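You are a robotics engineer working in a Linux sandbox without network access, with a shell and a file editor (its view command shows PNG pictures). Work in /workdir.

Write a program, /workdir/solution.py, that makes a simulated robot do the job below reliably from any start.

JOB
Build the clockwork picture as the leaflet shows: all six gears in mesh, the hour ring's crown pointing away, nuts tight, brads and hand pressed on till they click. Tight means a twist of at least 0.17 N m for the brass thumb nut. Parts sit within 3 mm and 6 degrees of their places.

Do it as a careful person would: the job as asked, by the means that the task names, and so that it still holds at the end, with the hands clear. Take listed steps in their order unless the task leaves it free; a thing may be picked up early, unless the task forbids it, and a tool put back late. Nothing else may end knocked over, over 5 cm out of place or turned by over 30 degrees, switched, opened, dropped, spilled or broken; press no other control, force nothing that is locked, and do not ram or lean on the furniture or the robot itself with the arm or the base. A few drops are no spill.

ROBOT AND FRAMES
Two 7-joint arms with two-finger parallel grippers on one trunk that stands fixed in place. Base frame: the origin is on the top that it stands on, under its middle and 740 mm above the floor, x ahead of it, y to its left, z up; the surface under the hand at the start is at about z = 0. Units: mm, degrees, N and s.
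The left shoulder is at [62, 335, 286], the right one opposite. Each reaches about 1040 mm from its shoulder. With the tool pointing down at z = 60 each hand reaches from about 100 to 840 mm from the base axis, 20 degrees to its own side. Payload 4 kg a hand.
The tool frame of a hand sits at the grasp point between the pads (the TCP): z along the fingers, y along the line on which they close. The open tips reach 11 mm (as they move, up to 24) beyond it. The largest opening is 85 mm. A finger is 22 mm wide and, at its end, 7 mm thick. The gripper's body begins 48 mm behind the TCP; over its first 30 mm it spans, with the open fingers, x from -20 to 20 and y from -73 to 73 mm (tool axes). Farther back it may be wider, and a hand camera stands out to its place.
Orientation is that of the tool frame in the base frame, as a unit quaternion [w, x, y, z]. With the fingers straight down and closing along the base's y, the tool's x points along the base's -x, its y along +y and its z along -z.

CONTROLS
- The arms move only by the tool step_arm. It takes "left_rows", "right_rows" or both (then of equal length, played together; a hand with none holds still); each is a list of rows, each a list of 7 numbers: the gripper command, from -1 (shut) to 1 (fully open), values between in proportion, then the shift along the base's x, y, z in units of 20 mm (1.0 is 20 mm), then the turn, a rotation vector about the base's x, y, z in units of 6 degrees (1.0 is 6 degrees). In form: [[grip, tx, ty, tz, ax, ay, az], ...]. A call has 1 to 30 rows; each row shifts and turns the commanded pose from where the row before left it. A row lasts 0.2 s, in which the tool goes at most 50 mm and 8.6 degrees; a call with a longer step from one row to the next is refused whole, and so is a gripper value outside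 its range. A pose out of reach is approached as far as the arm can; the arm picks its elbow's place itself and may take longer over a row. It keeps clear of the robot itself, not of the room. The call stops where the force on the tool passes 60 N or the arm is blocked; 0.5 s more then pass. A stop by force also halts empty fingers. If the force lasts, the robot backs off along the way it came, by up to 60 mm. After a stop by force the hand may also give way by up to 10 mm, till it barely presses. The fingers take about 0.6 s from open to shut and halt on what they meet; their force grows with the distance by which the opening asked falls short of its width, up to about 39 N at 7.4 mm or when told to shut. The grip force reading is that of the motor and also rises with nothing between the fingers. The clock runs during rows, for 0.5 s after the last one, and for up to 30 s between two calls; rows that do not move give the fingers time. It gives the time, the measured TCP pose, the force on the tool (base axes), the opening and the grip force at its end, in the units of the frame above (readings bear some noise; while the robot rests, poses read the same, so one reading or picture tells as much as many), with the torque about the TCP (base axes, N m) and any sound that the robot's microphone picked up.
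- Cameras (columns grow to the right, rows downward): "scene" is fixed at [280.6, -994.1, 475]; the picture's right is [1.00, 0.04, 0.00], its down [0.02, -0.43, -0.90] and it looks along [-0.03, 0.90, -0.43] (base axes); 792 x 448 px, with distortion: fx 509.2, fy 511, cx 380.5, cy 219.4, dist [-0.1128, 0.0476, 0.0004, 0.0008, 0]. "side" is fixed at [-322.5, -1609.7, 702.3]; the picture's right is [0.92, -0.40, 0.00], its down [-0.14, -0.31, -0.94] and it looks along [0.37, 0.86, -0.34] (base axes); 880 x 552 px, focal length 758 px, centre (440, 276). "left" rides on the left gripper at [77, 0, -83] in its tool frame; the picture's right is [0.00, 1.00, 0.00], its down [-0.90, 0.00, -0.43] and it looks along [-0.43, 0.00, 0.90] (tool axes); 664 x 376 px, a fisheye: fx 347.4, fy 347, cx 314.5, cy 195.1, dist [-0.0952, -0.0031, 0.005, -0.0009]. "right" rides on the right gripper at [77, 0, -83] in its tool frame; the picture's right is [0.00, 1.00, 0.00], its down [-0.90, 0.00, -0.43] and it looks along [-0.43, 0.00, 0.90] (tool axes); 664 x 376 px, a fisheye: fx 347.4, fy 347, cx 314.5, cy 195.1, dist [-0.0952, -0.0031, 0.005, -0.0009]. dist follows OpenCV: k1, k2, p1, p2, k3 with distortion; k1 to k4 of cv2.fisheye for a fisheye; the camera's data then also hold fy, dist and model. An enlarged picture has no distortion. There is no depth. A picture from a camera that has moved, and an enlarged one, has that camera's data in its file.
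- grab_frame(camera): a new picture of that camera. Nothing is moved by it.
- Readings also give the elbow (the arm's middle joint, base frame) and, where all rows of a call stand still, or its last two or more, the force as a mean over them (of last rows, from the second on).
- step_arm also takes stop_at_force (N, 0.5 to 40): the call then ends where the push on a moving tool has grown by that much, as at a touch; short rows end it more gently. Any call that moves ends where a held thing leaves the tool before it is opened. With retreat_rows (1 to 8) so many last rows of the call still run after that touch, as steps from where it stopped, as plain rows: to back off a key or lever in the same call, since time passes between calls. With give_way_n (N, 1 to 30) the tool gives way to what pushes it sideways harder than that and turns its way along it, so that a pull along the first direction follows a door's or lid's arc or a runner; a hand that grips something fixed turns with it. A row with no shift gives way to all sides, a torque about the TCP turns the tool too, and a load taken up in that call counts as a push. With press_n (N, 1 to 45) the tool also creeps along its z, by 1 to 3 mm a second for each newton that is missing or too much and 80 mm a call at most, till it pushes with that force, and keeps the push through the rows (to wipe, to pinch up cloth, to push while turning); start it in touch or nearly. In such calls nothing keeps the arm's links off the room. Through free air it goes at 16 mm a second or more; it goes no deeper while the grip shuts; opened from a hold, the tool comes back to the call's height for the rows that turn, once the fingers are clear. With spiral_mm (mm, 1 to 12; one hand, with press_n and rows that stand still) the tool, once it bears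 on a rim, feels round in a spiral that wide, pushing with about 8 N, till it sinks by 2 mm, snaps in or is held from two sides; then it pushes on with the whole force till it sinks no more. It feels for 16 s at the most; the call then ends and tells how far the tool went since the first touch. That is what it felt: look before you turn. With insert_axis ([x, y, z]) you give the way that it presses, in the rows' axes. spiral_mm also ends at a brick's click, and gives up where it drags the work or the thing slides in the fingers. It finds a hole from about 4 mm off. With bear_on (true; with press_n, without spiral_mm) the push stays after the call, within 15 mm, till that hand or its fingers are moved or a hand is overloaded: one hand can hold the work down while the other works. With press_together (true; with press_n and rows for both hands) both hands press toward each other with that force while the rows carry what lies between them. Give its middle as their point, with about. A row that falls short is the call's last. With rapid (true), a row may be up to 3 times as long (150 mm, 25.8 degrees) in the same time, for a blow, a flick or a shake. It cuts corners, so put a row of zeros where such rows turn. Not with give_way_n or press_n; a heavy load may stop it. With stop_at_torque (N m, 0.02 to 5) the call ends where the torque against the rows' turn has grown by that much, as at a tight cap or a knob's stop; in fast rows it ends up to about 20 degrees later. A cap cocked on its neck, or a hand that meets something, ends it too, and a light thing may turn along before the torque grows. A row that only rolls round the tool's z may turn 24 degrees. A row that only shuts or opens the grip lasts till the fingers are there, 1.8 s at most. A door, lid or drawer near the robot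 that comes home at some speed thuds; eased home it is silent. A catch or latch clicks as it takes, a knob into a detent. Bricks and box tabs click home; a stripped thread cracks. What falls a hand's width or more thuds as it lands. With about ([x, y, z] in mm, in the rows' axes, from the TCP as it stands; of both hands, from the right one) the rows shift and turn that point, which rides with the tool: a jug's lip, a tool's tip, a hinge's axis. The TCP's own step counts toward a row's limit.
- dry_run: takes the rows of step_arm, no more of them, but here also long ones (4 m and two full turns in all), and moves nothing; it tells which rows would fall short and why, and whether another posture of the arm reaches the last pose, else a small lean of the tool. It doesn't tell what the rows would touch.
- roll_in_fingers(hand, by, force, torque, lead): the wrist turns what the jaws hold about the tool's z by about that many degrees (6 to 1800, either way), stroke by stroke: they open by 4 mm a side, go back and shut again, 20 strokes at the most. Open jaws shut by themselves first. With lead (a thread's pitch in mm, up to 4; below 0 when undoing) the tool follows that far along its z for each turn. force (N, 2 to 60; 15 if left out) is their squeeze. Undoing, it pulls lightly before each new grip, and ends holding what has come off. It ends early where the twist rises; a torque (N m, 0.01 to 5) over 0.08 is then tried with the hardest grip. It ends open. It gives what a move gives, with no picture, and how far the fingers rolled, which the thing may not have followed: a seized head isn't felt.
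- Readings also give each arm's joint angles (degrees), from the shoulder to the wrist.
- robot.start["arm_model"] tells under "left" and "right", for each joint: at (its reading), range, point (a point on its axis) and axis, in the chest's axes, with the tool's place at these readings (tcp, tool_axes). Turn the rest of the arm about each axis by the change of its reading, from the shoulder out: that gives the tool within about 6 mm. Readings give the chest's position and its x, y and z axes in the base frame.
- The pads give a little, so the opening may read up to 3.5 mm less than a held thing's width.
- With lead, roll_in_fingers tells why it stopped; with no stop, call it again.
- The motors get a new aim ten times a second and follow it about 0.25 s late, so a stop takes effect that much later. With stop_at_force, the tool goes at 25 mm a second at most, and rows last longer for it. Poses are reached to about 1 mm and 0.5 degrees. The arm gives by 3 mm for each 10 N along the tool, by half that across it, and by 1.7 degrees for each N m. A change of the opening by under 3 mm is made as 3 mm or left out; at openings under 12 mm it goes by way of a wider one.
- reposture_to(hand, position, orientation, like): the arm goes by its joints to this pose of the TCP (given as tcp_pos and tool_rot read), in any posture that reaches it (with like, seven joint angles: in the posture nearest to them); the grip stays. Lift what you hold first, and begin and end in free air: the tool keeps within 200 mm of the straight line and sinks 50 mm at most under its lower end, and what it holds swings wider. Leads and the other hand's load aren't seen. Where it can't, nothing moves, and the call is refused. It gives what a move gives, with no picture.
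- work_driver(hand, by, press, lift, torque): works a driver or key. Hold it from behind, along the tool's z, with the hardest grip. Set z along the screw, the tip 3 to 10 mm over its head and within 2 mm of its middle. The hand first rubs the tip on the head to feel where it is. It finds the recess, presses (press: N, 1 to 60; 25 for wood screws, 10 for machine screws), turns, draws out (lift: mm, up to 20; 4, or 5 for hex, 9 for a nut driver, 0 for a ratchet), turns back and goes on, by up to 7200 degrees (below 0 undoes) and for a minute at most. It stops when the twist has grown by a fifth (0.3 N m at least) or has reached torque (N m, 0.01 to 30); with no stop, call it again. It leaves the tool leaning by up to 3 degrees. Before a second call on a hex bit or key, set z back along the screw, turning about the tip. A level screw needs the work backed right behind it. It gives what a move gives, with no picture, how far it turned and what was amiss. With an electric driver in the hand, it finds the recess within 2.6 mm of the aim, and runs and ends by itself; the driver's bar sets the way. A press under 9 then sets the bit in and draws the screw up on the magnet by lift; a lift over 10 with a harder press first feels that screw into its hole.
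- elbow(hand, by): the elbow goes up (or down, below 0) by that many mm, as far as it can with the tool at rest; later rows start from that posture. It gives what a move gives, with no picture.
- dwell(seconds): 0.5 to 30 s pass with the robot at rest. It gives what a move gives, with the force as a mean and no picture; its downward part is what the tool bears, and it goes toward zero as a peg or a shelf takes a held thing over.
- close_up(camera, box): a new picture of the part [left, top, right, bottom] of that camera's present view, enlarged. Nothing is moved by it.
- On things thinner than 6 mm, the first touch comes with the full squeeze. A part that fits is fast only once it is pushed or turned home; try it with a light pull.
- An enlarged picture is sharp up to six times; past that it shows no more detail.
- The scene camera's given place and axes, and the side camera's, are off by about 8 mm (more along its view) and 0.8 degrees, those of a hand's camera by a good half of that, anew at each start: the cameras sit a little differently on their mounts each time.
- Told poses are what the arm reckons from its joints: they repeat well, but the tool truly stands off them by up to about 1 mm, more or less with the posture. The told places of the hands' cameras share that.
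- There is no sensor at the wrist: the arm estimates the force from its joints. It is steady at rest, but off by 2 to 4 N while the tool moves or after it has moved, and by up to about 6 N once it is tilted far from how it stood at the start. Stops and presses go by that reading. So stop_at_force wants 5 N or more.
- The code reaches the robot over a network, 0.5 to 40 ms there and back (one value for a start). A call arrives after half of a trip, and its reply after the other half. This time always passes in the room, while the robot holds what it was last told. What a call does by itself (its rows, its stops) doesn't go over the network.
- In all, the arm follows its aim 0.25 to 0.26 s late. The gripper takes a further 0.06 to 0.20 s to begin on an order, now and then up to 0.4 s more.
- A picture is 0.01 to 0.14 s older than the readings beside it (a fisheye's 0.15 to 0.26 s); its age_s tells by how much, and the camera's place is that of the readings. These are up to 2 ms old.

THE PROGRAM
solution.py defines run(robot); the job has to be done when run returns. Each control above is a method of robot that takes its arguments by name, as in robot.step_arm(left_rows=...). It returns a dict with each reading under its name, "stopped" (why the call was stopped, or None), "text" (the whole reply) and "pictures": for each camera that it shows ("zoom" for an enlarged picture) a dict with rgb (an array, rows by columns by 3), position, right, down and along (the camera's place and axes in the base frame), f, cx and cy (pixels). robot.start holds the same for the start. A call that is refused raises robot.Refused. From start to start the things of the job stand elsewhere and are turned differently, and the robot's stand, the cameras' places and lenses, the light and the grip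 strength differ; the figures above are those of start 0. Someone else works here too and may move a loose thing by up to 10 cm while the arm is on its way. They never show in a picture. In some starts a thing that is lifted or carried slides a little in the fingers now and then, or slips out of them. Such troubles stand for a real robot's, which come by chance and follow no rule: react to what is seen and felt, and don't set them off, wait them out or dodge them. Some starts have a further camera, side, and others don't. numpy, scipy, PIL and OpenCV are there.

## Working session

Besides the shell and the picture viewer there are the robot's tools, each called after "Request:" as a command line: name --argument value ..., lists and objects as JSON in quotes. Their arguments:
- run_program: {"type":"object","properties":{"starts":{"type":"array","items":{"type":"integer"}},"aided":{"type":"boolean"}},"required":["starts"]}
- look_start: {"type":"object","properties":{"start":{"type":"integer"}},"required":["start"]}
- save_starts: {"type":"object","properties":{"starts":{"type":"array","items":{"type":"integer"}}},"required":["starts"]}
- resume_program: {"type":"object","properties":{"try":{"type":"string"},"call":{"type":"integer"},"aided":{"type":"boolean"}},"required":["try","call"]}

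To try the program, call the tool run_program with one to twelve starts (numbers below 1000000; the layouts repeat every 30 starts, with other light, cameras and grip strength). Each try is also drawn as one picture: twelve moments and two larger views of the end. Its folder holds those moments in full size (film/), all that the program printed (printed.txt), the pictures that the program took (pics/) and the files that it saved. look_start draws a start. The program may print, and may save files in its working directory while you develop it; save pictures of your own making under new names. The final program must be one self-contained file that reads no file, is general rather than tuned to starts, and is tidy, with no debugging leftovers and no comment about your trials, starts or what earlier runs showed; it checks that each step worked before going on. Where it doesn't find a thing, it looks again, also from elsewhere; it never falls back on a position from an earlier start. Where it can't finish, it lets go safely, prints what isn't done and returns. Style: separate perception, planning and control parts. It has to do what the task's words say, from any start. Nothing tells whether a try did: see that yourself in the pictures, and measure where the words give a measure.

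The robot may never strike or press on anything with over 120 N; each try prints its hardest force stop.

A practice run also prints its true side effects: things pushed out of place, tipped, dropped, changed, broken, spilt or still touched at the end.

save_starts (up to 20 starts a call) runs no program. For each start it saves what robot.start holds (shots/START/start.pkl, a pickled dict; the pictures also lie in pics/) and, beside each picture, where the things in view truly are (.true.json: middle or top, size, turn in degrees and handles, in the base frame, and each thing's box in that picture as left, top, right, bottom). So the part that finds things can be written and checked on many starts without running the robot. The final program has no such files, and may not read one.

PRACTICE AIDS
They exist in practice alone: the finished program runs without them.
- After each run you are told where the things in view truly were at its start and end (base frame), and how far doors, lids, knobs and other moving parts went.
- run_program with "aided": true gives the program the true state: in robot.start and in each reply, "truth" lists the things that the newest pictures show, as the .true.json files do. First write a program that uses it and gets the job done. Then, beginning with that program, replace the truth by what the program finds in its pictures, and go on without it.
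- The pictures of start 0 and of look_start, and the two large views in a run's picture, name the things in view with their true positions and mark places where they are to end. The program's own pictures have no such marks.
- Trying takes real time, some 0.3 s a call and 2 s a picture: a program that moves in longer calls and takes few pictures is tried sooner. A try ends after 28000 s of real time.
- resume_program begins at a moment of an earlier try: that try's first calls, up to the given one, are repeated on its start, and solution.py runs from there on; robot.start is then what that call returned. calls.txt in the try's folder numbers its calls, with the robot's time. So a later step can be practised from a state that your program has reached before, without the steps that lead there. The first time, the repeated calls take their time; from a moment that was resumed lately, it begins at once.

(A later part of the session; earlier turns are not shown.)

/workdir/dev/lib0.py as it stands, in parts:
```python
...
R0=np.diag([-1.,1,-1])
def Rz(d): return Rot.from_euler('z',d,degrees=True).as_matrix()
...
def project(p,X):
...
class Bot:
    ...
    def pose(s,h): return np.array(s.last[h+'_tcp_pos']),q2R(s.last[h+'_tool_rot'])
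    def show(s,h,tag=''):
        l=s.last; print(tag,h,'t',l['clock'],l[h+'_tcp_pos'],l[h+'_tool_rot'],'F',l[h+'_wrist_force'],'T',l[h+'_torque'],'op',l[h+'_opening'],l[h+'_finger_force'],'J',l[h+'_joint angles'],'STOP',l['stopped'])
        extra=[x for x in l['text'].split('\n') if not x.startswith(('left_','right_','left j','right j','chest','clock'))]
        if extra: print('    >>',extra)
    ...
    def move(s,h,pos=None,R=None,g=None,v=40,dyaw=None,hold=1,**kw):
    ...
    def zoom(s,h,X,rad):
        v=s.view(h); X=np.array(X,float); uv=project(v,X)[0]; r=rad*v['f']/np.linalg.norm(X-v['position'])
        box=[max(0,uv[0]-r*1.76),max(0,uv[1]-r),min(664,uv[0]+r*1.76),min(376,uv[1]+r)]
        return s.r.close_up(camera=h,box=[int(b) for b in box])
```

View /workdir/pics/m.png

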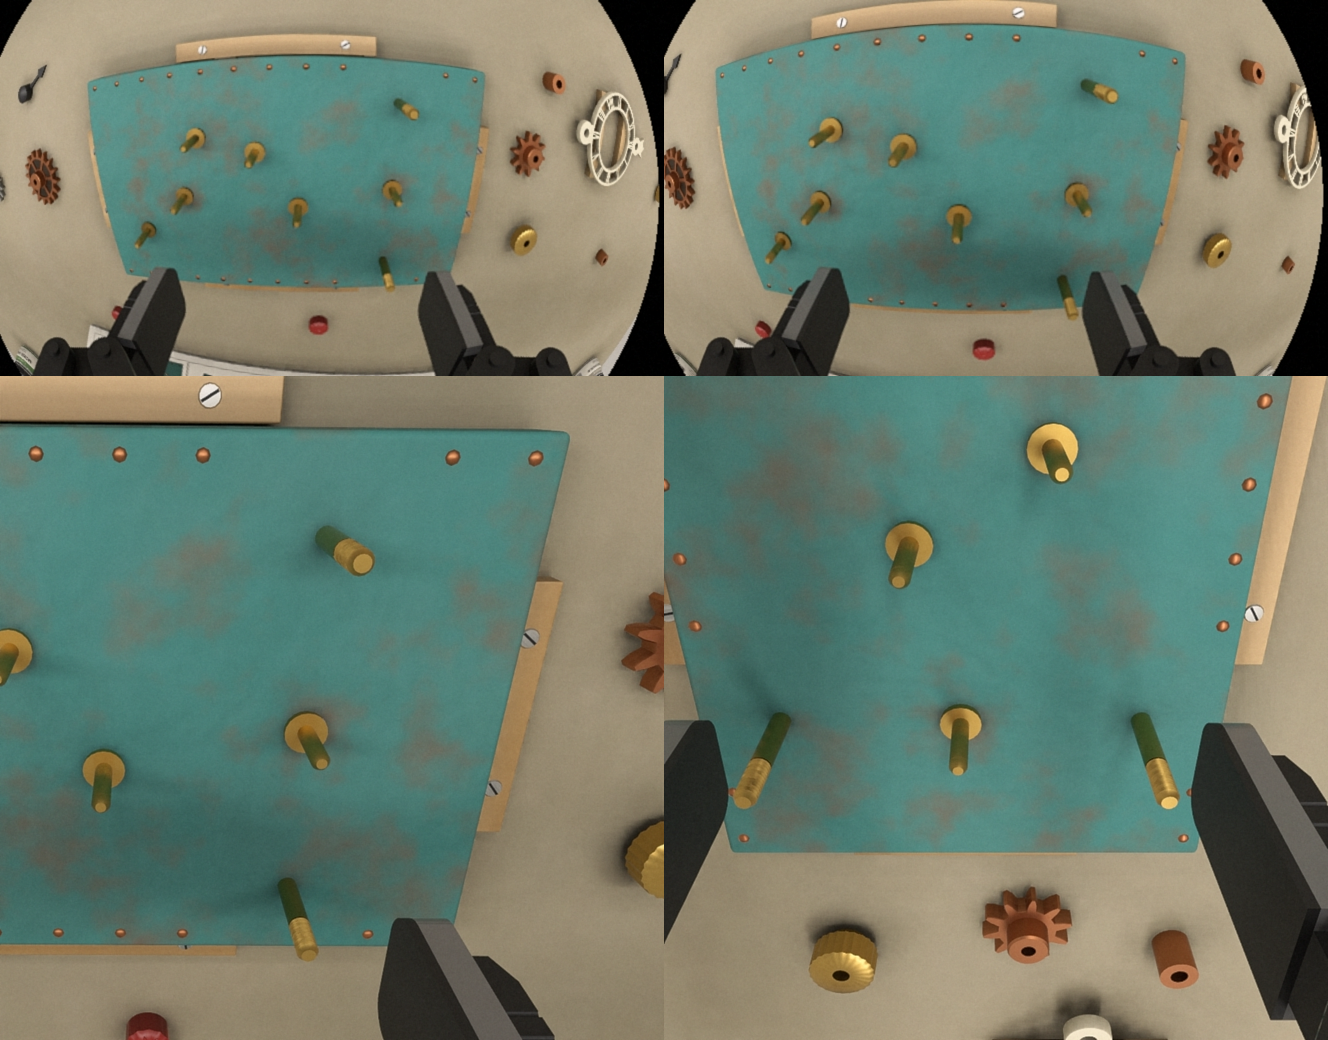

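```bash
cd /workdir; cat > dev/ba0.py <<'EOF'
import sys; sys.path.insert(0,'/workdir/dev')
from lib0 import *
import pickle
from scipy.optimize import least_squares
L=pickle.load(open('runs/003_start4/log.pkl','rb'))
def ray(p,uv):
    uv=np.atleast_2d(uv).astype(float)
    x=(uv[:,0]-p['cx'])/p['f']; y=(uv[:,1]-p['cy'])/p.get('fy',p['f'])
    if p.get('model')=='fisheye':
        td=np.hypot(x,y)+1e-12; th=td.copy(); k=p['dist']
        for _ in range(20): th=td/(1+k[0]*th**2+k[1]*th**4+k[2]*th**6+k[3]*th**8)
        d=np.stack([x/td*np.sin(th),y/td*np.sin(th),np.cos(th)],-1)
    else: d=np.stack([x,y,np.ones_like(x)],-1)
    d=d@np.array([p['right'],p['down'],p['along']]); return d/np.linalg.norm(d,axis=1)[:,None]
def onz(p,uv,z):
    d=ray(p,uv); return p['position']+d*((z-p['position'][2])/d[:,2])[:,None]
def ortho(p,x0,x1,y0,y1,z,s):
    xs=np.arange(x1,x0,-s); ys=np.arange(y1,y0,-s)
    X,Y=np.meshgrid(xs,ys,indexing='ij')
    uv=project(p,np.stack([X.ravel(),Y.ravel(),np.full(X.size,z)],-1)).astype(np.float32)
    return cv2.remap(p['rgb'],uv[:,0].reshape(X.shape),uv[:,1].reshape(X.shape),cv2.INTER_CUBIC)
if __name__=='__main__':
    ims=[ortho(L[i][3],210,410,-160,160,18,0.5) for i in (0,3,9,12,18,21)]
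    cv2.imwrite('pics/m.png',np.vstack([np.hstack(ims[i:i+2]) for i in (0,2,4)])[:,:,::-1])
    for l in L[:6]:
        P,R=l[2]; p=l[3]; print(R.T@(p['position']-P),R.T@p['right'],R.T@p['along'],p['f'],p['cx'],p['cy'],p.get('fy'))
EOF
python3 dev/ba0.py
cat > solution.py <<'EOF'
import sys,os; sys.path.insert(0,'/workdir/dev')
from lib0 import *
import pickle
def run(robot):
    b=Bot(robot); log=[]
    def rec(tag,h,r):
        log.append((tag,h,b.pose(h),list(r['pictures'].values())[0]))
    print(robot.start['truth'][:2])
    b.move('right',[330,-480,300],Rz(30)@R0); b.show('right')
    def look(h,name,X,rad,yaws,z=75):
        for yaw,back in yaws:
            R=Rz(yaw)@R0
            off=R@np.array([1.,0,0])
            P=np.array(X,float)+off*back; P[2]=z
            b.move(h,P,R); b.show(h,name)
            rec(name,h,b.zoom(h,X,rad/1.76))
    V=[(60,-45),(60,20),(150,-45)]
    look('left','g1',[144,25,10],42,[(10,-45),(-30,20),(-60,-45)],z=100)
    look('left','g3',[292,184,7],25,V)
    look('left','spacer',[233,199,7],18,[(0,-45),(0,20),(90,-45)])
    look('left','nut',[364,198,7],20,V)
    look('left','ring',[265,302,12],78,[(90,-30),(90,20),(180,-30)],z=130)
    look('left','brad',[447,30,6],16,[(0,-45),(0,-10),(60,-45)])
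    b.move('left',[330,450,300],Rz(90)@R0); b.show('left')
    b.move('right',[330,-300,200],Rz(90)@R0); b.show('right')
    look('right','g6',[311,-218,7],36,[(90,-45),(90,20),(180,-45)])
    look('right','g5',[316,-327,7],30,[(180,-45),(90,20),(90,-45)])
    look('right','hand',[215,-215,7],45,[(90,-45),(90,20),(180,-45)])
    look('right','g4',[121,-136,7],34,[(180,-45),(180,20),(135,-45)])
    pickle.dump(log,open('log.pkl','wb'))
EOF
```

```text
[ 77.2         -1.03659776 -81.7022366 ] [-7.0000000e-04  9.9999720e-01  2.3999972e-03] [-0.4294     -0.0025064   0.90319679] 347.4 314.5 195.1 347.0
[ 77.1         -1.03639776 -81.8022364 ] [-7.0000000e-04  9.9999680e-01  2.5999968e-03] [-0.4293     -0.0027064   0.90319639] 1239.5 151.0 381.4 None
[ 77.          -0.93639796 -81.8020364 ] [-6.0000000e-04  9.9999640e-01  2.7999964e-03] [-0.4292     -0.0028066   0.90329619] 1180.5 624.3 406.2 None
[ 77.2  -1.3 -81.6] [0.e+00 1.e+00 9.e-04] [-4.284e-01 -9.000e-04  9.036e-01] 347.4 314.5 195.1 347.0
[ 77.3  -1.2 -81.5] [0.     1.     0.0011] [-0.4286 -0.001   0.9035] 733.9 137.6 367.4 None
[ 77.3  -1.2 -81.4] [-1.0e-04  1.0e+00  1.1e-03] [-0.4288 -0.0011  0.9035] 659.6 631.4 396.0 None
```

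View /workdir/pics/m.png

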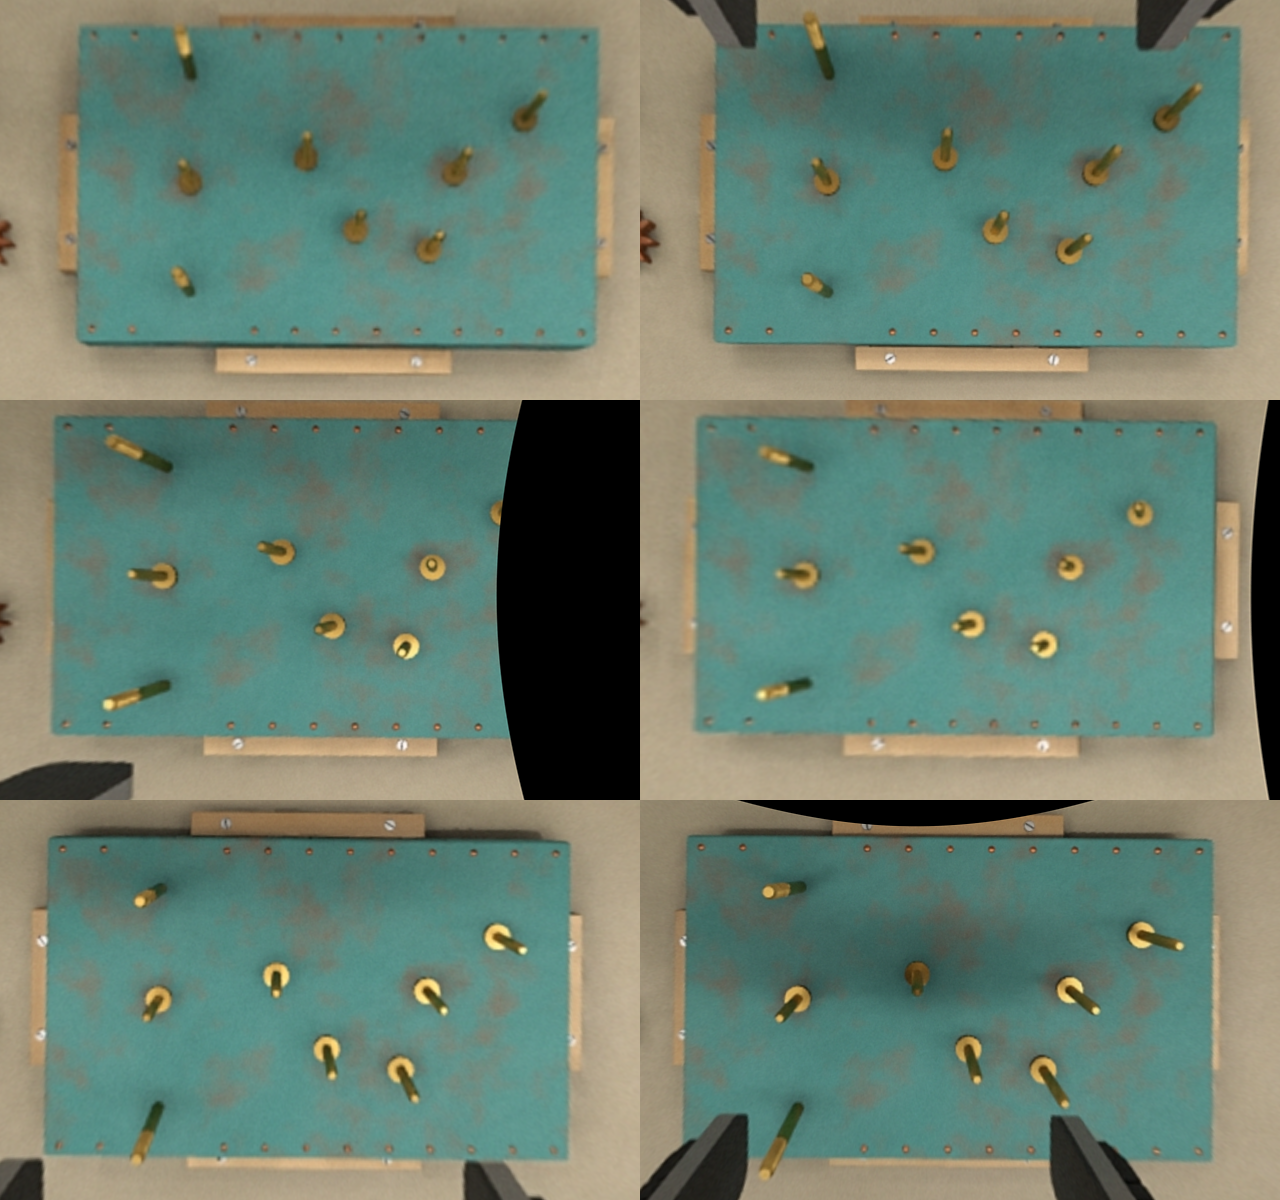

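Request:
run_program --starts '[4]' --aided true

```text
start 4: the program ran to its end; ended at 68 s after 63 calls; force stops 0; side effects: none; picture: runs/004_start4/film.png
truly, at the start (base frame, mm): largest brass gear middle [144.0, 25.0, 14.0], turned -136.0 degrees; large pewter gear middle [128.0, -456.0, 7.0], turned -116.0 degrees; smallest copper gear middle [292.0, 184.0, 7.0], turned -169.0 degrees; medium brass gear middle [121.0, -136.0, 7.0], turned -94.0 degrees; small pewter gear middle [316.0, -327.0, 7.0], turned 108.0 degrees; broad copper gear middle [311.0, -218.0, 7.0], turned -31.0 degrees; copper spacer middle [233.0, 199.0, 7.0], turned 161.0 degrees; copper spacer middle [400.0, 352.0, 7.0], turned -95.0 degrees; hour ring middle [265.0, 302.0, 12.0], turned 0.0 degrees; enamel brad middle [300.0, -389.0, 6.0], turned -167.0 degrees; enamel brad middle [164.0, -55.0, 6.0], turned -39.0 degrees; enamel brad middle [460.0, -170.0, 6.0], turned 146.0 degrees; enamel brad middle [447.0, 30.0, 6.0], turned -123.0 degrees; enamel brad middle [169.0, 369.0, 6.0], turned 131.0 degrees; brass thumb nut middle [318.0, 486.0, 7.0], turned 3.0 degrees; brass thumb nut middle [364.0, 198.0, 7.0], turned 39.0 degrees
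truly, at the end (base frame, mm): largest brass gear middle [144.0, 25.0, 14.0], turned -136.0 degrees; large pewter gear middle [128.0, -456.0, 7.0], turned -116.0 degrees; smallest copper gear middle [292.0, 184.0, 7.0], turned -169.0 degrees; medium brass gear middle [55.0, -155.0, 7.0], turned -94.0 degrees; small pewter gear middle [316.0, -327.0, 7.0], turned 108.0 degrees; broad copper gear middle [311.0, -218.0, 7.0], turned -31.0 degrees; copper spacer middle [233.0, 199.0, 7.0], turned 161.0 degrees; copper spacer middle [400.0, 352.0, 7.0], turned -95.0 degrees; hour ring middle [265.0, 302.0, 12.0], turned 0.0 degrees; enamel brad middle [300.0, -389.0, 6.0], turned -167.0 degrees; enamel brad middle [164.0, -55.0, 6.0], turned -39.0 degrees; enamel brad middle [460.0, -170.0, 6.0], turned 146.0 degrees; enamel brad middle [447.0, 30.0, 6.0], turned -123.0 degrees; enamel brad middle [169.0, 369.0, 6.0], turned 131.0 degrees; brass thumb nut middle [318.0, 486.0, 7.0], turned 3.0 degrees; brass thumb nut middle [364.0, 198.0, 7.0], turned 39.0 degrees
is at the shoulder); short by 2.0 mm and 5.0 degrees)']
g5 right t 57.0 [292.6, -230.9, 75.4] [0.0, 0.877, -0.481, 0.002] F [0.8, -0.3, 0.1] T [-0.36, 0.17, 0.08] op 85.0 0.0 J [-14.6, 97.6, -123.2, 138.7, 69.0, 117.4, 175.6] STOP None
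    >> ['right hand out of reach, approached as far as the arm can: row 1 (row 1: joint 6, 7 at its end (1 is at the shoulder); short by 12.0 mm and 7.0 degrees)']
g5 right t 58.8 [315.5, -346.6, 75.0] [-0.001, 0.708, -0.706, 0.0] F [1.7, -0.4, 0.9] T [-0.35, 0.34, 0.18] op 85.0 0.0 J [-45.8, 91.8, -116.2, 138.0, 71.1, 108.5, 175.2] STOP None
g5 right t 60.0 [316.4, -282.1, 74.7] [-0.001, -0.705, 0.71, -0.002] F [1.1, -0.1, -0.3] T [-0.36, 0.34, 0.08] op 85.0 0.1 J [-34.5, 85.7, -109.7, 137.0, 72.4, 100.2, 164.8] STOP None
hand right t 61.6 [214.8, -170.1, 75.1] [-0.002, 0.707, -0.707, -0.001] F [0.5, -0.1, 0.4] T [-0.32, 0.05, 0.05] op 85.0 0.0 J [-2.6, 75.2, -104.1, 143.6, 70.2, 86.1, 127.8] STOP None
hand right t 63.7 [217.1, -190.5, 76.2] [-0.002, -0.707, 0.707, 0.001] F [0.1, 0.5, -0.5] T [-0.37, 0.23, -0.05] op 85.0 0.0 J [-11.2, 52.5, -86.2, 145.1, 68.6, 57.9, 143.6] STOP None
    >> ['right hand out of reach, approached as far as the arm can: row 1 (row 1: joint 4 at its end (1 is at the shoulder); short by 12.0 mm and 0.0 degrees)']
hand right t 64.7 [214.2, -190.7, 77.3] [0.005, 0.754, -0.657, -0.003] F [0.5, 0.1, -0.7] T [-0.49, 0.04, 0.13] op 85.0 0.1 J [-11.1, 52.2, -86.4, 145.1, 67.8, 57.7, 151.7] STOP None
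    >> ['right hand out of reach, approached as far as the arm can: row 2 (row 2: joint 4 at its end (1 is at the shoulder); short by 6.0 mm and 8.0 degrees)']
g4 right t 65.5 [209.4, -187.5, 77.2] [0.007, 0.773, -0.634, -0.001] F [-0.1, 0.5, -0.1] T [-0.49, 0.08, -0.01] op 85.0 0.1 J [-9.1, 51.9, -86.1, 145.2, 67.6, 57.6, 153.4] STOP None
    >> ['right hand out of reach, approached as far as the arm can: row 1 (row 1: joint 4 at its end (1 is at the shoulder); short by 7.0 mm and 4.0 degrees)']
g4 right t 67.0 [179.4, -162.6, 78.0] [0.007, 0.926, -0.378, -0.002] F [0.7, -0.5, 0.6] T [-0.32, -0.01, 0.09] op 85.0 0.1 J [1.7, 54.6, -88.8, 145.2, 67.8, 61.0, 175.1] STOP None
    >> ['right hand out of reach, approached as far as the arm can: row 5 (row 5: joint 4, 7 at its end (1 is at the shoulder); short by 5.0 mm and 5.0 degrees)']
g4 right t 68.4 [89.3, -103.4, 74.8] [0.001, 0.924, -0.383, 0.002] F [2.3, 0.4, -0.1] T [-0.42, 0.36, 0.04] op 85.0 0.0 J [31.0, 50.6, -82.1, 142.4, 68.3, 55.6, 151.2] STOP None
```

```bash
cd /workdir; python3 -c "
import cv2,numpy as np,pickle
L=pickle.load(open('runs/004_start4/log.pkl','rb'))
print([(i,l[0]) for i,l in enumerate(L)])
def m(idx,n,s,name):
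    ims=[cv2.resize(L[i][3]['rgb'],(s,s),interpolation=cv2.INTER_AREA) for i in idx]
    cv2.imwrite(name,np.vstack([np.hstack(ims[i:i+n]) for i in range(0,len(ims),n)])[:,:,::-1])
m([0,1,3,4,6,7,9,10,12,13,15,16],4,400,'pics/m.png')
m([18,19,22,23,24,25,26,29],4,400,'pics/m2.png')
"; grep -v "^  " runs/004_start4/printed.txt | cut -c1-220 | tail -38 | head -28
```

```text
[(0, 'g1'), (1, 'g1'), (2, 'g1'), (3, 'g3'), (4, 'g3'), (5, 'g3'), (6, 'spacer'), (7, 'spacer'), (8, 'spacer'), (9, 'nut'), (10, 'nut'), (11, 'nut'), (12, 'ring'), (13, 'ring'), (14, 'ring'), (15, 'brad'), (16, 'brad'), (17, 'brad'), (18, 'g6'), (19, 'g6'), (20, 'g6'), (21, 'g5'), (22, 'g5'), (23, 'g5'), (24, 'hand'), (25, 'hand'), (26, 'hand'), (27, 'g4'), (28, 'g4'), (29, 'g4')]
[{'name': 'largest brass gear', 'centre': [144.0, 25.0, 14.0], 'size': [65.0, 65.0, 28.0], 'yaw': -136.0, 'tilt': 0, 'foot_top_z': [0.0, 28.0]}, {'name': 'large pewter gear', 'centre': [128.0, -456.0, 7.0], 'size': [59.0
 right t 2.3 [329.1, -480.6, 300.4] [0.0, -0.256, 0.967, 0.0] F [1.4, 0.3, -0.3] T [-0.18, 0.37, 0.13] op 85.0 0.1 J [-83.7, 53.0, -117.4, 105.2, 46.3, 101.4, 174.3] STOP None
g1 left t 4.8 [188.0, 32.4, 99.9] [-0.001, -0.087, 0.996, 0.003] F [-0.2, -1.1, -0.8] T [0.15, -0.03, 0.0] op 85.0 0.2 J [41.7, 26.1, -32.4, 124.9, 23.9, 35.3, 78.7] STOP None
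g1 left t 6.6 [126.4, 35.3, 100.1] [0.0, 0.26, 0.966, -0.003] F [-1.6, -0.2, -1.5] T [0.01, -0.32, -0.02] op 85.0 0.0 J [43.1, 26.9, -44.2, 128.9, 32.8, 35.3, 98.5] STOP None
g1 left t 8.2 [167.1, -14.1, 99.7] [-0.001, 0.498, 0.867, -0.001] F [-0.1, -1.3, -2.3] T [-0.03, 0.13, -0.09] op 85.0 0.1 J [37.1, 35.6, -50.3, 118.4, 39.6, 44.4, 127.7] STOP None
g3 left t 12.0 [314.2, 223.1, 75.8] [-0.002, -0.499, 0.866, -0.001] F [-0.8, -1.3, -1.6] T [0.12, -0.21, 0.01] op 85.0 0.0 J [8.6, 23.2, -17.3, 135.4, 16.7, 23.3, 80.2] STOP None
g3 left t 13.2 [281.6, 165.9, 74.8] [0.0, -0.498, 0.867, 0.003] F [-1.6, -0.2, -1.7] T [-0.06, -0.28, -0.19] op 85.0 0.1 J [23.7, 23.3, -16.1, 135.2, 16.4, 23.5, 66.6] STOP None
g3 left t 16.4 [253.1, 207.3, 74.7] [0.001, 0.966, -0.258, 0.002] F [-0.9, 0.1, -2.2] T [0.05, -0.28, -0.11] op 85.0 0.1 J [38.4, 18.5, 7.8, 144.4, -8.2, 17.2, 6.7] STOP None
spacer left t 20.9 [278.3, 199.6, 75.5] [0.004, -0.002, 1.0, 0.0] F [0.7, -0.3, -0.9] T [0.02, 0.12, -0.09] op 85.0 0.1 J [3.9, 24.5, -34.3, 139.0, 35.7, 24.1, 110.9] STOP None
spacer left t 22.2 [233.0, 199.6, 75.3] [-0.002, 0.003, 1.0, 0.0] F [-0.1, -0.1, 0.6] T [-0.03, -0.03, -0.09] op 85.0 0.1 J [3.6, 23.9, -41.9, 144.7, 43.3, 23.0, 96.3] STOP None
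spacer left t 24.3 [234.9, 210.4, 75.8] [-0.002, -0.227, 0.974, 0.001] F [0.3, 0.2, -0.6] T [-0.05, 0.03, -0.01] op 85.0 0.1 J [-18.3, 52.6, -86.0, 144.9, 68.7, 58.0, 34.7] STOP None
nut left t 26.1 [386.5, 237.6, 75.0] [-0.002, -0.499, 0.866, 0.0] F [0.1, -1.6, 0.4] T [0.15, -0.01, 0.05] op 85.0 0.1 J [-31.1, 56.4, -77.0, 123.1, 65.8, 62.5, 38.0] STOP None
nut left t 27.3 [353.9, 180.7, 74.7] [0.004, -0.501, 0.865, 0.001] F [-0.1, -1.8, -0.7] T [0.13, -0.06, -0.08] op 85.0 0.1 J [-19.8, 54.9, -76.4, 125.1, 66.0, 61.1, 25.1] STOP None
nut left t 30.4 [325.0, 220.0, 74.5] [0.0, 0.966, -0.259, 0.0] F [0.8, -0.8, -1.9] T [0.06, -0.02, -0.12] op 85.0 0.1 J [-20.2, 38.3, -59.9, 132.7, 55.6, 40.5, -51.4] STOP None
ring left t 32.8 [264.9, 332.3, 130.0] [0.001, -0.706, 0.708, -0.003] F [1.3, -1.7, -1.8] T [0.13, 0.17, -0.08] op 85.0 0.1 J [-63.7, 44.5, -98.3, 141.4, 53.1, 60.0, 19.0] STOP None
ring left t 34.0 [265.4, 281.7, 129.9] [-0.001, -0.707, 0.707, 0.002] F [-0.8, -1.0, -0.4] T [0.14, -0.03, 0.01] op 85.0 0.1 J [-49.5, 40.6, -93.7, 140.0, 51.0, 56.5, 10.1] STOP None
ring left t 37.2 [236.0, 301.8, 130.1] [0.0, 1.0, 0.002, -0.001] F [-0.4, 0.4, -0.3] T [-0.16, -0.05, -0.18] op 85.0 0.0 J [-62.1, 15.7, -81.5, 144.9, 27.1, 35.9, -41.8] STOP None
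brad left t 42.8 [490.5, 30.0, 74.5] [0.0, -0.001, 1.0, 0.0] F [-0.8, -2.1, -0.6] T [0.3, -0.08, 0.04] op 85.0 0.0 J [66.8, 56.0, 60.1, 89.5, -51.8, 66.0, -175.3] STOP None
brad left t 43.8 [457.4, 30.6, 76.1] [0.0, -0.001, 1.0, 0.0] F [0.1, -0.3, -1.5] T [0.0, -0.03, -0.04] op 85.0 0.1 J [71.0, 53.5, 60.6, 95.5, -51.7, 63.2, -174.9] STOP None
brad left t 46.0 [460.1, 44.6, 75.3] [-0.003, -0.16, 0.987, 0.0] F [0.2, -2.4, 0.7] T [0.4, 0.06, -0.1] op 85.0 0.1 J [72.3, 94.6, 116.9, 96.6, -91.6, 117.5, -175.5] STOP None
 left t 49.3 [329.8, 450.1, 300.2] [0.001, -0.707, 0.707, -0.003] F [-1.0, -2.3, -1.2] T [0.32, -0.2, -0.09] op 85.0 0.1 J [34.9, 53.5, 127.9, 110.0, -41.4, 105.4, -175.2] STOP None
 right t 51.7 [329.6, -299.9, 200.3] [0.001, 0.71, -0.705, 0.001] F [0.7, -0.7, 0.4] T [-0.3, 0.21, 0.18] op 85.0 0.0 J [-39.4, 73.2, -124.9, 123.9, 55.3, 107.2, 175.2] STOP None
g6 right t 53.4 [311.5, -173.6, 74.6] [-0.001, 0.708, -0.706, -0.001] F [0.7, -0.2, 0.0] T [-0.3, 0.25, 0.24] op 85.0 0.0 J [-15.6, 80.1, -102.2, 131.0, 74.6, 92.4, 153.4] STOP None
g6 right t 54.6 [310.5, -238.1, 75.0] [0.001, -0.705, 0.71, 0.001] F [0.9, 0.6, 1.3] T [-0.49, 0.44, 0.15] op 85.0 0.1 J [-27.1, 81.5, -105.5, 136.0, 73.0, 94.2, 158.9] STOP None
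g6 right t 56.2 [293.5, -229.8, 75.6] [0.0, 0.875, -0.484, 0.001] F [1.3, -0.4, 0.3] T [-0.27, 0.32, -0.01] op 85.0 0.1 J [-14.5, 97.6, -123.2, 138.5, 69.1, 117.4, 175.3] STOP None
g5 right t 57.0 [292.6, -230.9, 75.4] [0.0, 0.877, -0.481, 0.002] F [0.8, -0.3, 0.1] T [-0.36, 0.17, 0.08] op 85.0 0.0 J [-14.6, 97.6, -123.2, 138.7, 69.0, 117.4, 175.6] STOP None
g5 right t 58.8 [315.5, -346.6, 75.0] [-0.001, 0.708, -0.706, 0.0] F [1.7, -0.4, 0.9] T [-0.35, 0.34, 0.18] op 85.0 0.0 J [-45.8, 91.8, -116.2, 138.0, 71.1, 108.5, 175.2] STOP None
g5 right t 60.0 [316.4, -282.1, 74.7] [-0.001, -0.705, 0.71, -0.002] F [1.1, -0.1, -0.3] T [-0.36, 0.34, 0.08] op 85.0 0.1 J [-34.5, 85.7, -109.7, 137.0, 72.4, 100.2, 164.8] STOP None
```

View /workdir/pics/m.png

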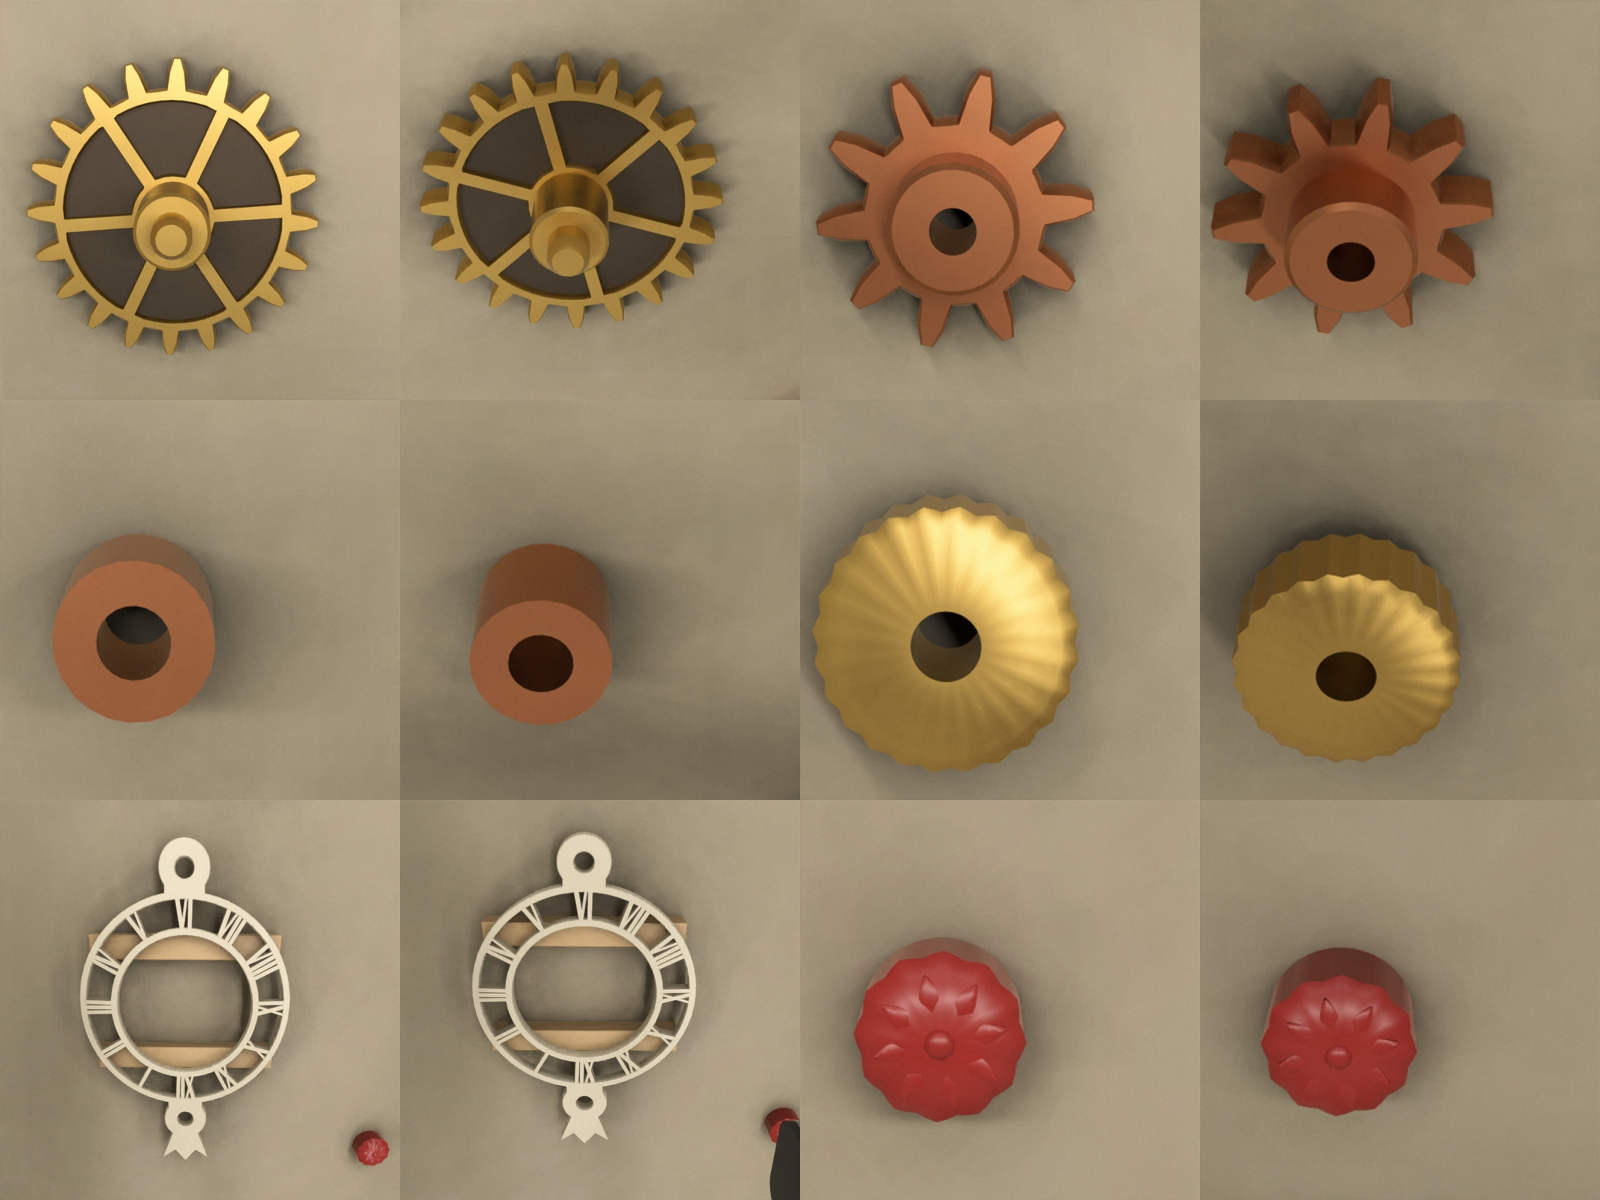

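View /workdir/pics/m2.png

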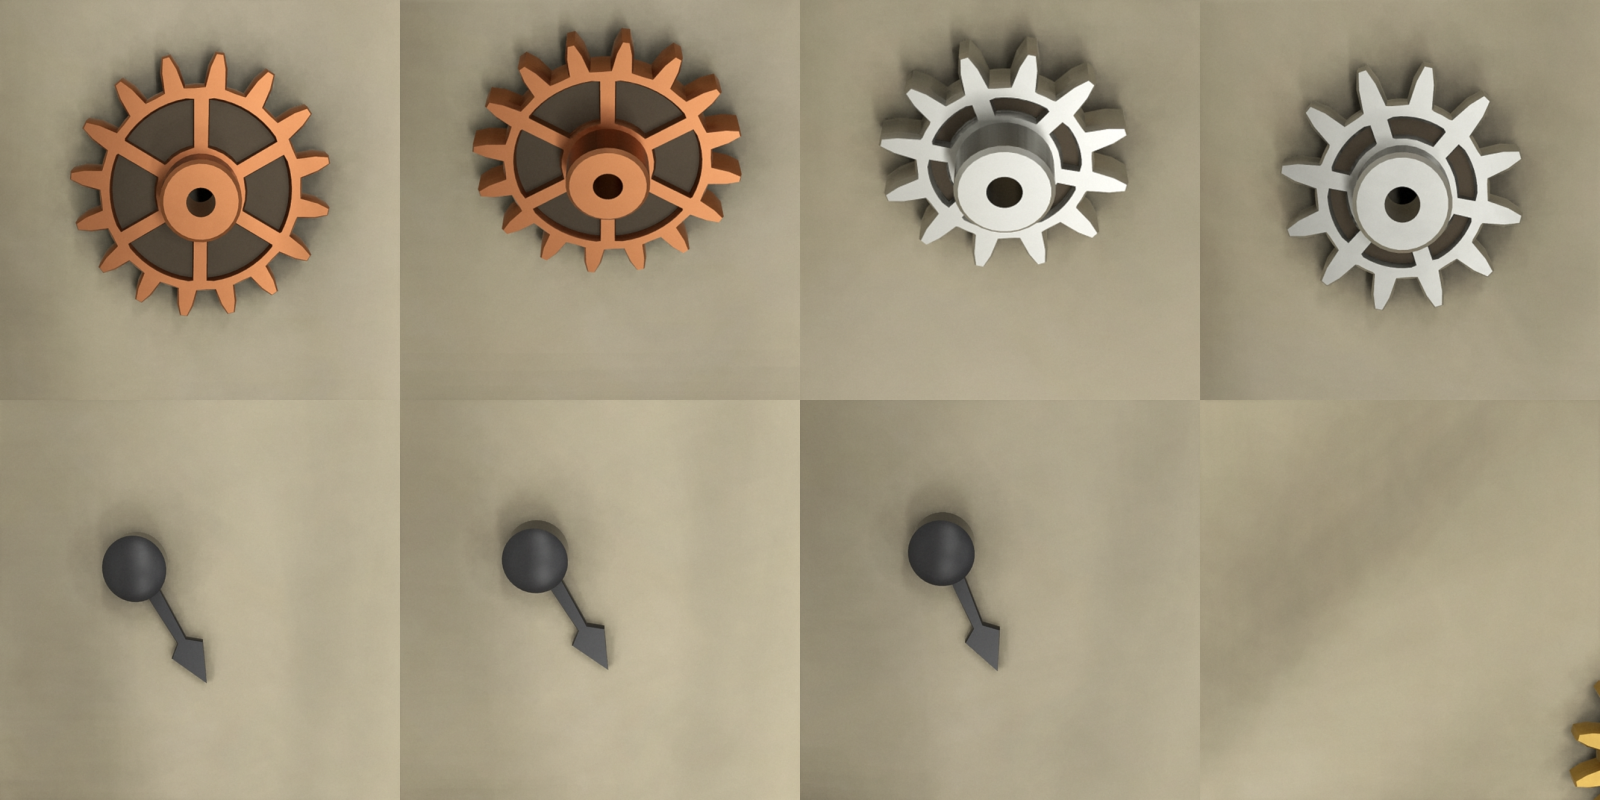

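```bash
cd /workdir; cat > dev/ba1.py <<'EOF'
import sys; sys.path.insert(0,'/workdir/dev')
from ba0 import *
def corr(p,c):
    A=np.array([p['right'],p['down'],p['along']]); U,_,Vt=np.linalg.svd(A); A=U@Vt
    q=dict(p); q['position']=p['position']+A.T@c[:3]; B=Rot.from_rotvec(c[3:6],degrees=True).as_matrix()@A
    q['right'],q['down'],q['along']=B; return q
def blobs(p):
    im=cv2.GaussianBlur(p['rgb'].astype(np.float32),(0,0),0.7)
    t=(im[...,0]-im[...,1])/(im[...,0]+im[...,1]+10)
    m=(t>0.02).astype(np.uint8)
    n,lab,st,ce=cv2.connectedComponentsWithStats(m)
    out=[]
    for i in range(1,n):
        X=onz(p,ce[i],18)[0]; s=p['f']/((X-p['position'])@p['along'])
        a=st[i,4]/s/s
        if 2<a<14 and max(st[i,2:4])<4.5*s and t[lab==i].max()>0.13 and st[i,0]>1 and st[i,1]>1 and st[i,0]+st[i,2]<663 and st[i,1]+st[i,3]<p['rgb'].shape[0]-1: out.append((ce[i],X))
    return out
if __name__=='__main__':
    obs=[]
    grid=np.array([[sx*74,y,18.] for sx in(-1,1) for y in np.linspace(-123,123,13)])
    for k,l in enumerate(L):
        p=l[3]; B=blobs(p)
        if not B: continue
        X=np.array([b[1] for b in B]); A=np.array([p['right'],p['down'],p['along']])
        G=grid+[310,-9,0]
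        best=None
        for dx in np.arange(-9,9.1,1):
            for dy in np.arange(-9,9.1,1):
                d=np.linalg.norm(X[:,None,:2]-G[None,:,:2]-[dx,dy],axis=2); s=np.minimum(d.min(1),3).sum()
                if best is None or s<best[0]: best=(s,d,dx,dy)
        d=best[1]; ok=d.min(1)<3
        print(k,len(B),ok.sum(),best[2:],np.round(p['right'],1))
        for b,j,o in zip(B,d.argmin(1),ok):
            if o: obs.append((k,j,b[0]))
    pickle.dump(obs,open('dev/obs.pkl','wb'))
EOF
python3 dev/ba1.py
```

```text
1 10 10 (np.float64(9.0), np.float64(1.0)) [ 0.  1. -0.]
2 16 16 (np.float64(9.0), np.float64(1.0)) [ 0.  1. -0.]
3 4 4 (np.float64(8.0), np.float64(2.0)) [ 0.  1. -0.]
4 9 9 (np.float64(9.0), np.float64(2.0)) [ 0.  1. -0.]
5 14 14 (np.float64(8.0), np.float64(2.0)) [ 0.  1. -0.]
6 3 3 (np.float64(9.0), np.float64(7.0)) [-0.7  0.7 -0. ]
7 7 1 (np.float64(9.0), np.float64(7.0)) [-0.7  0.7 -0. ]
8 14 12 (np.float64(9.0), np.float64(6.0)) [-0.7  0.7 -0. ]
9 7 7 (np.float64(9.0), np.float64(-8.0)) [-1.  0.  0.]
10 9 6 (np.float64(9.0), np.float64(-8.0)) [-1.  0.  0.]
11 14 14 (np.float64(9.0), np.float64(-8.0)) [-1.  0.  0.]
13 8 4 (np.float64(9.0), np.float64(-7.0)) [-1.  0.  0.]
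14 10 10 (np.float64(9.0), np.float64(-7.0)) [-1.  0.  0.]
15 6 5 (np.float64(6.0), np.float64(-6.0)) [-0.7 -0.7  0. ]
16 7 6 (np.float64(6.0), np.float64(-4.0)) [-0.7 -0.7  0. ]
17 12 12 (np.float64(5.0), np.float64(-5.0)) [-0.7 -0.7  0. ]
18 5 5 (np.float64(0.0), np.float64(-6.0)) [ 0. -1.  0.]
19 11 9 (np.float64(0.0), np.float64(-5.0)) [ 0. -1.  0.]
20 14 14 (np.float64(-1.0), np.float64(-6.0)) [ 0. -1.  0.]
21 9 8 (np.float64(2.0), np.float64(-6.0)) [ 0. -1. -0.]
22 9 8 (np.float64(1.0), np.float64(-6.0)) [ 0. -1. -0.]
23 14 14 (np.float64(0.0), np.float64(-7.0)) [ 0. -1.  0.]
24 12 9 (np.float64(9.0), np.float64(-9.0)) [-1.  0. -0.]
25 9 6 (np.float64(9.0), np.float64(-8.0)) [-1.  0. -0.]
26 13 11 (np.float64(9.0), np.float64(-9.0)) [-1.  0. -0.]
27 10 10 (np.float64(7.0), np.float64(2.0)) [-0.  1. -0.]
28 8 8 (np.float64(8.0), np.float64(3.0)) [-0.  1. -0.]
29 14 14 (np.float64(8.0), np.float64(1.0)) [-0.  1. -0.]
```

```bash
cd /workdir; sed -i 's/G=grid+\[310,-9,0\]/G=grid+[316,-12,0]/; s/ok=d.min(1)<3/ok=d.min(1)<4/' dev/ba1.py; python3 dev/ba1.py >/dev/null; cat > dev/ba2.py <<'EOF'
import sys; sys.path.insert(0,'/workdir/dev')
from ba1 import *
obs=pickle.load(open('dev/obs.pkl','rb'))
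ks=sorted({k//3 for k,_,_ in obs})
def model(x,free=True):
    c=x[:6]; bx,by,bz,yaw,hx,sp,pu,pv=x[6:14]
    g=np.array([[sx*hx,y*sp,0] for sx in(-1,1) for y in range(-6,7)])@Rz(yaw).T+[bx,by,bz]
    r=[]
    for k in sorted({o[0] for o in obs}):
        oo=[o for o in obs if o[0]==k]
        p=corr(L[k][3],c+x[14+6*(k//3):20+6*(k//3)])
        uv=project(p,g[[o[1] for o in oo]])+[pu,pv]
        r.append(((uv-np.array([o[2] for o in oo]))/p['f']*200).ravel())
    e=x[14:].reshape(-1,6)
    return np.concatenate(r),(e/[.5,.5,.5,.08,.08,.08]).ravel()*0.08
x0=np.r_[np.zeros(6),316,-12,18,0,74,20.5,0,0,np.zeros(60)]
s=least_squares(lambda x:np.concatenate(model(x)),x0,loss='soft_l1',f_scale=0.15)
np.set_printoptions(precision=3,suppress=True,linewidth=150)
print(s.x[:14]); print(s.x[14:].reshape(-1,6)); r=model(s.x)[0]; print(r.std(),np.median(abs(r)))
pickle.dump(s.x,open('dev/x.pkl','wb'))
EOF
python3 dev/ba2.py
```

```text
[  -5.286  200.247 -409.526   -0.243   -0.571    1.064  321.54    -9.712  478.986    0.715   72.147   20.032   -0.682   -0.655]
[[-0.873  0.596  0.149 -0.014 -0.059 -0.059]
 [-0.549  0.368 -0.014  0.031 -0.049 -0.015]
 [-3.532 -6.134 -2.596  0.06  -0.023  0.057]
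 [ 3.948  1.979  1.21   0.058 -0.01  -0.009]
 [ 2.719  1.543  0.933  0.072 -0.052 -0.012]
 [ 0.729 -0.351  0.096 -0.045  0.074  0.107]
 [-0.311 -9.947 -4.568 -0.153  0.053  0.075]
 [-0.298 -9.904 -4.243 -0.14   0.14   0.013]
 [ 3.077  4.633  2.664  0.013  0.043 -0.036]
 [-0.964 -0.306  0.205  0.051 -0.092 -0.121]]
0.09452958792503582 0.04403287521767449
```

```bash
cd /workdir; sed -i 's/return np.concatenate(r),(e/return np.concatenate(r),np.array([(bz-18)*10,(sp-20)*100]),(e/' dev/ba2.py; sed -i "s/,loss='soft_l1',f_scale=0.15)/,x_scale='jac')/" dev/ba2.py; python3 dev/ba2.py
```

```text
[ -2.978  -0.772   6.002  -0.231  -0.243   0.332 318.351 -11.483  18.     -0.083  72.001  20.     -0.716  -0.622]
[[-2.461  0.992  0.458  0.     0.029 -0.019]
 [-2.918  1.281  0.127 -0.002 -0.008 -0.013]
 [-2.627 -7.175 -3.537 -0.037 -0.016  0.056]
 [ 4.167  5.017  2.489  0.13  -0.075 -0.029]
 [ 3.048  3.766  2.436  0.303 -0.214 -0.075]
 [-0.322  0.547  0.241 -0.047  0.106  0.119]
 [ 0.013 -5.188 -2.729 -0.25   0.056  0.091]
 [ 0.171 -5.51  -2.536 -0.175  0.172  0.018]
 [ 4.328  5.136  2.566  0.058  0.009 -0.034]
 [-3.4    1.132  0.483  0.019 -0.06  -0.114]]
0.09894897733797987 0.049325958935114836
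```

```bash
cd /workdir; sed -i 's/G=grid+\[316,-12,0\]/G=grid+[315,-1,0]/; s/np.arange(-9,9.1,1)/np.arange(-10,10.1,1)/; s/sx\*74,y,18.\] for sx in(-1,1) for y in np.linspace(-123,123,13)/sx*72,y,18.] for sx in(-1,1) for y in np.linspace(-120,120,13)/' dev/ba1.py; python3 dev/ba1.py | cut -c1-70 | head -30 | paste - - ; python3 dev/ba2.py
```

```text
1 10 10 (np.float64(6.0), np.float64(-7.0)) [ 0.  1. -0.]	2 16 13 (np.float64(2.0), np.float64(-7.0)) [ 0.  1. -0.]
3 4 4 (np.float64(1.0), np.float64(-6.0)) [ 0.  1. -0.]	4 9 4 (np.float64(6.0), np.float64(-6.0)) [ 0.  1. -0.]
5 14 8 (np.float64(1.0), np.float64(-7.0)) [ 0.  1. -0.]	6 3 3 (np.float64(4.0), np.float64(-2.0)) [-0.7  0.7 -0. ]
7 7 4 (np.float64(5.0), np.float64(1.0)) [-0.7  0.7 -0. ]	8 14 7 (np.float64(4.0), np.float64(-3.0)) [-0.7  0.7 -0. ]
9 7 4 (np.float64(4.0), np.float64(4.0)) [-1.  0.  0.]	10 9 6 (np.float64(4.0), np.float64(5.0)) [-1.  0.  0.]
11 14 8 (np.float64(4.0), np.float64(4.0)) [-1.  0.  0.]	13 8 7 (np.float64(5.0), np.float64(6.0)) [-1.  0.  0.]
14 10 9 (np.float64(4.0), np.float64(4.0)) [-1.  0.  0.]	15 6 5 (np.float64(3.0), np.float64(7.0)) [-0.7 -0.7  0. ]
16 7 4 (np.float64(-1.0), np.float64(10.0)) [-0.7 -0.7  0. ]	17 12 8 (np.float64(-2.0), np.float64(7.0)) [-0.7 -0.7  0. ]
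18 5 5 (np.float64(-3.0), np.float64(6.0)) [ 0. -1.  0.]	19 11 6 (np.float64(-7.0), np.float64(9.0)) [ 0. -1.  0.]
20 14 7 (np.float64(-3.0), np.float64(5.0)) [ 0. -1.  0.]	21 9 7 (np.float64(-2.0), np.float64(5.0)) [ 0. -1. -0.]
22 9 4 (np.float64(-8.0), np.float64(7.0)) [ 0. -1. -0.]	23 14 7 (np.float64(-2.0), np.float64(3.0)) [ 0. -1.  0.]
24 12 6 (np.float64(9.0), np.float64(3.0)) [-1.  0. -0.]	25 9 4 (np.float64(3.0), np.float64(5.0)) [-1.  0. -0.]
26 13 7 (np.float64(3.0), np.float64(4.0)) [-1.  0. -0.]	27 10 7 (np.float64(0.0), np.float64(-6.0)) [-0.  1. -0.]
28 8 5 (np.float64(1.0), np.float64(-4.0)) [-0.  1. -0.]	29 14 8 (np.float64(0.0), np.float64(-7.0)) [-0.  1. -0.]
[  5.306  -2.935   4.856  -0.29   -0.215   0.371 314.537   0.115  18.     -0.065  71.996  20.     -1.039  -0.687]
[[ 0.261 -0.02  -0.114  0.012 -0.088 -0.064]
 [ 0.147  0.173 -0.297  0.    -0.075 -0.04 ]
 [-0.255 -0.264 -0.033  0.067 -0.086  0.027]
 [ 0.021  0.045  0.151  0.065 -0.01   0.027]
 [-0.119  0.137  0.079  0.038 -0.003  0.027]
 [-0.173 -0.079 -0.106 -0.037  0.068  0.111]
 [-0.019  0.11   0.014 -0.113  0.026  0.053]
 [ 0.14  -0.086  0.3   -0.054  0.12  -0.018]
 [ 0.161 -0.041 -0.053  0.018  0.145 -0.01 ]
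 [-0.165  0.024  0.058  0.004 -0.096 -0.114]]
0.08104322004907832 0.03568068898666413
```

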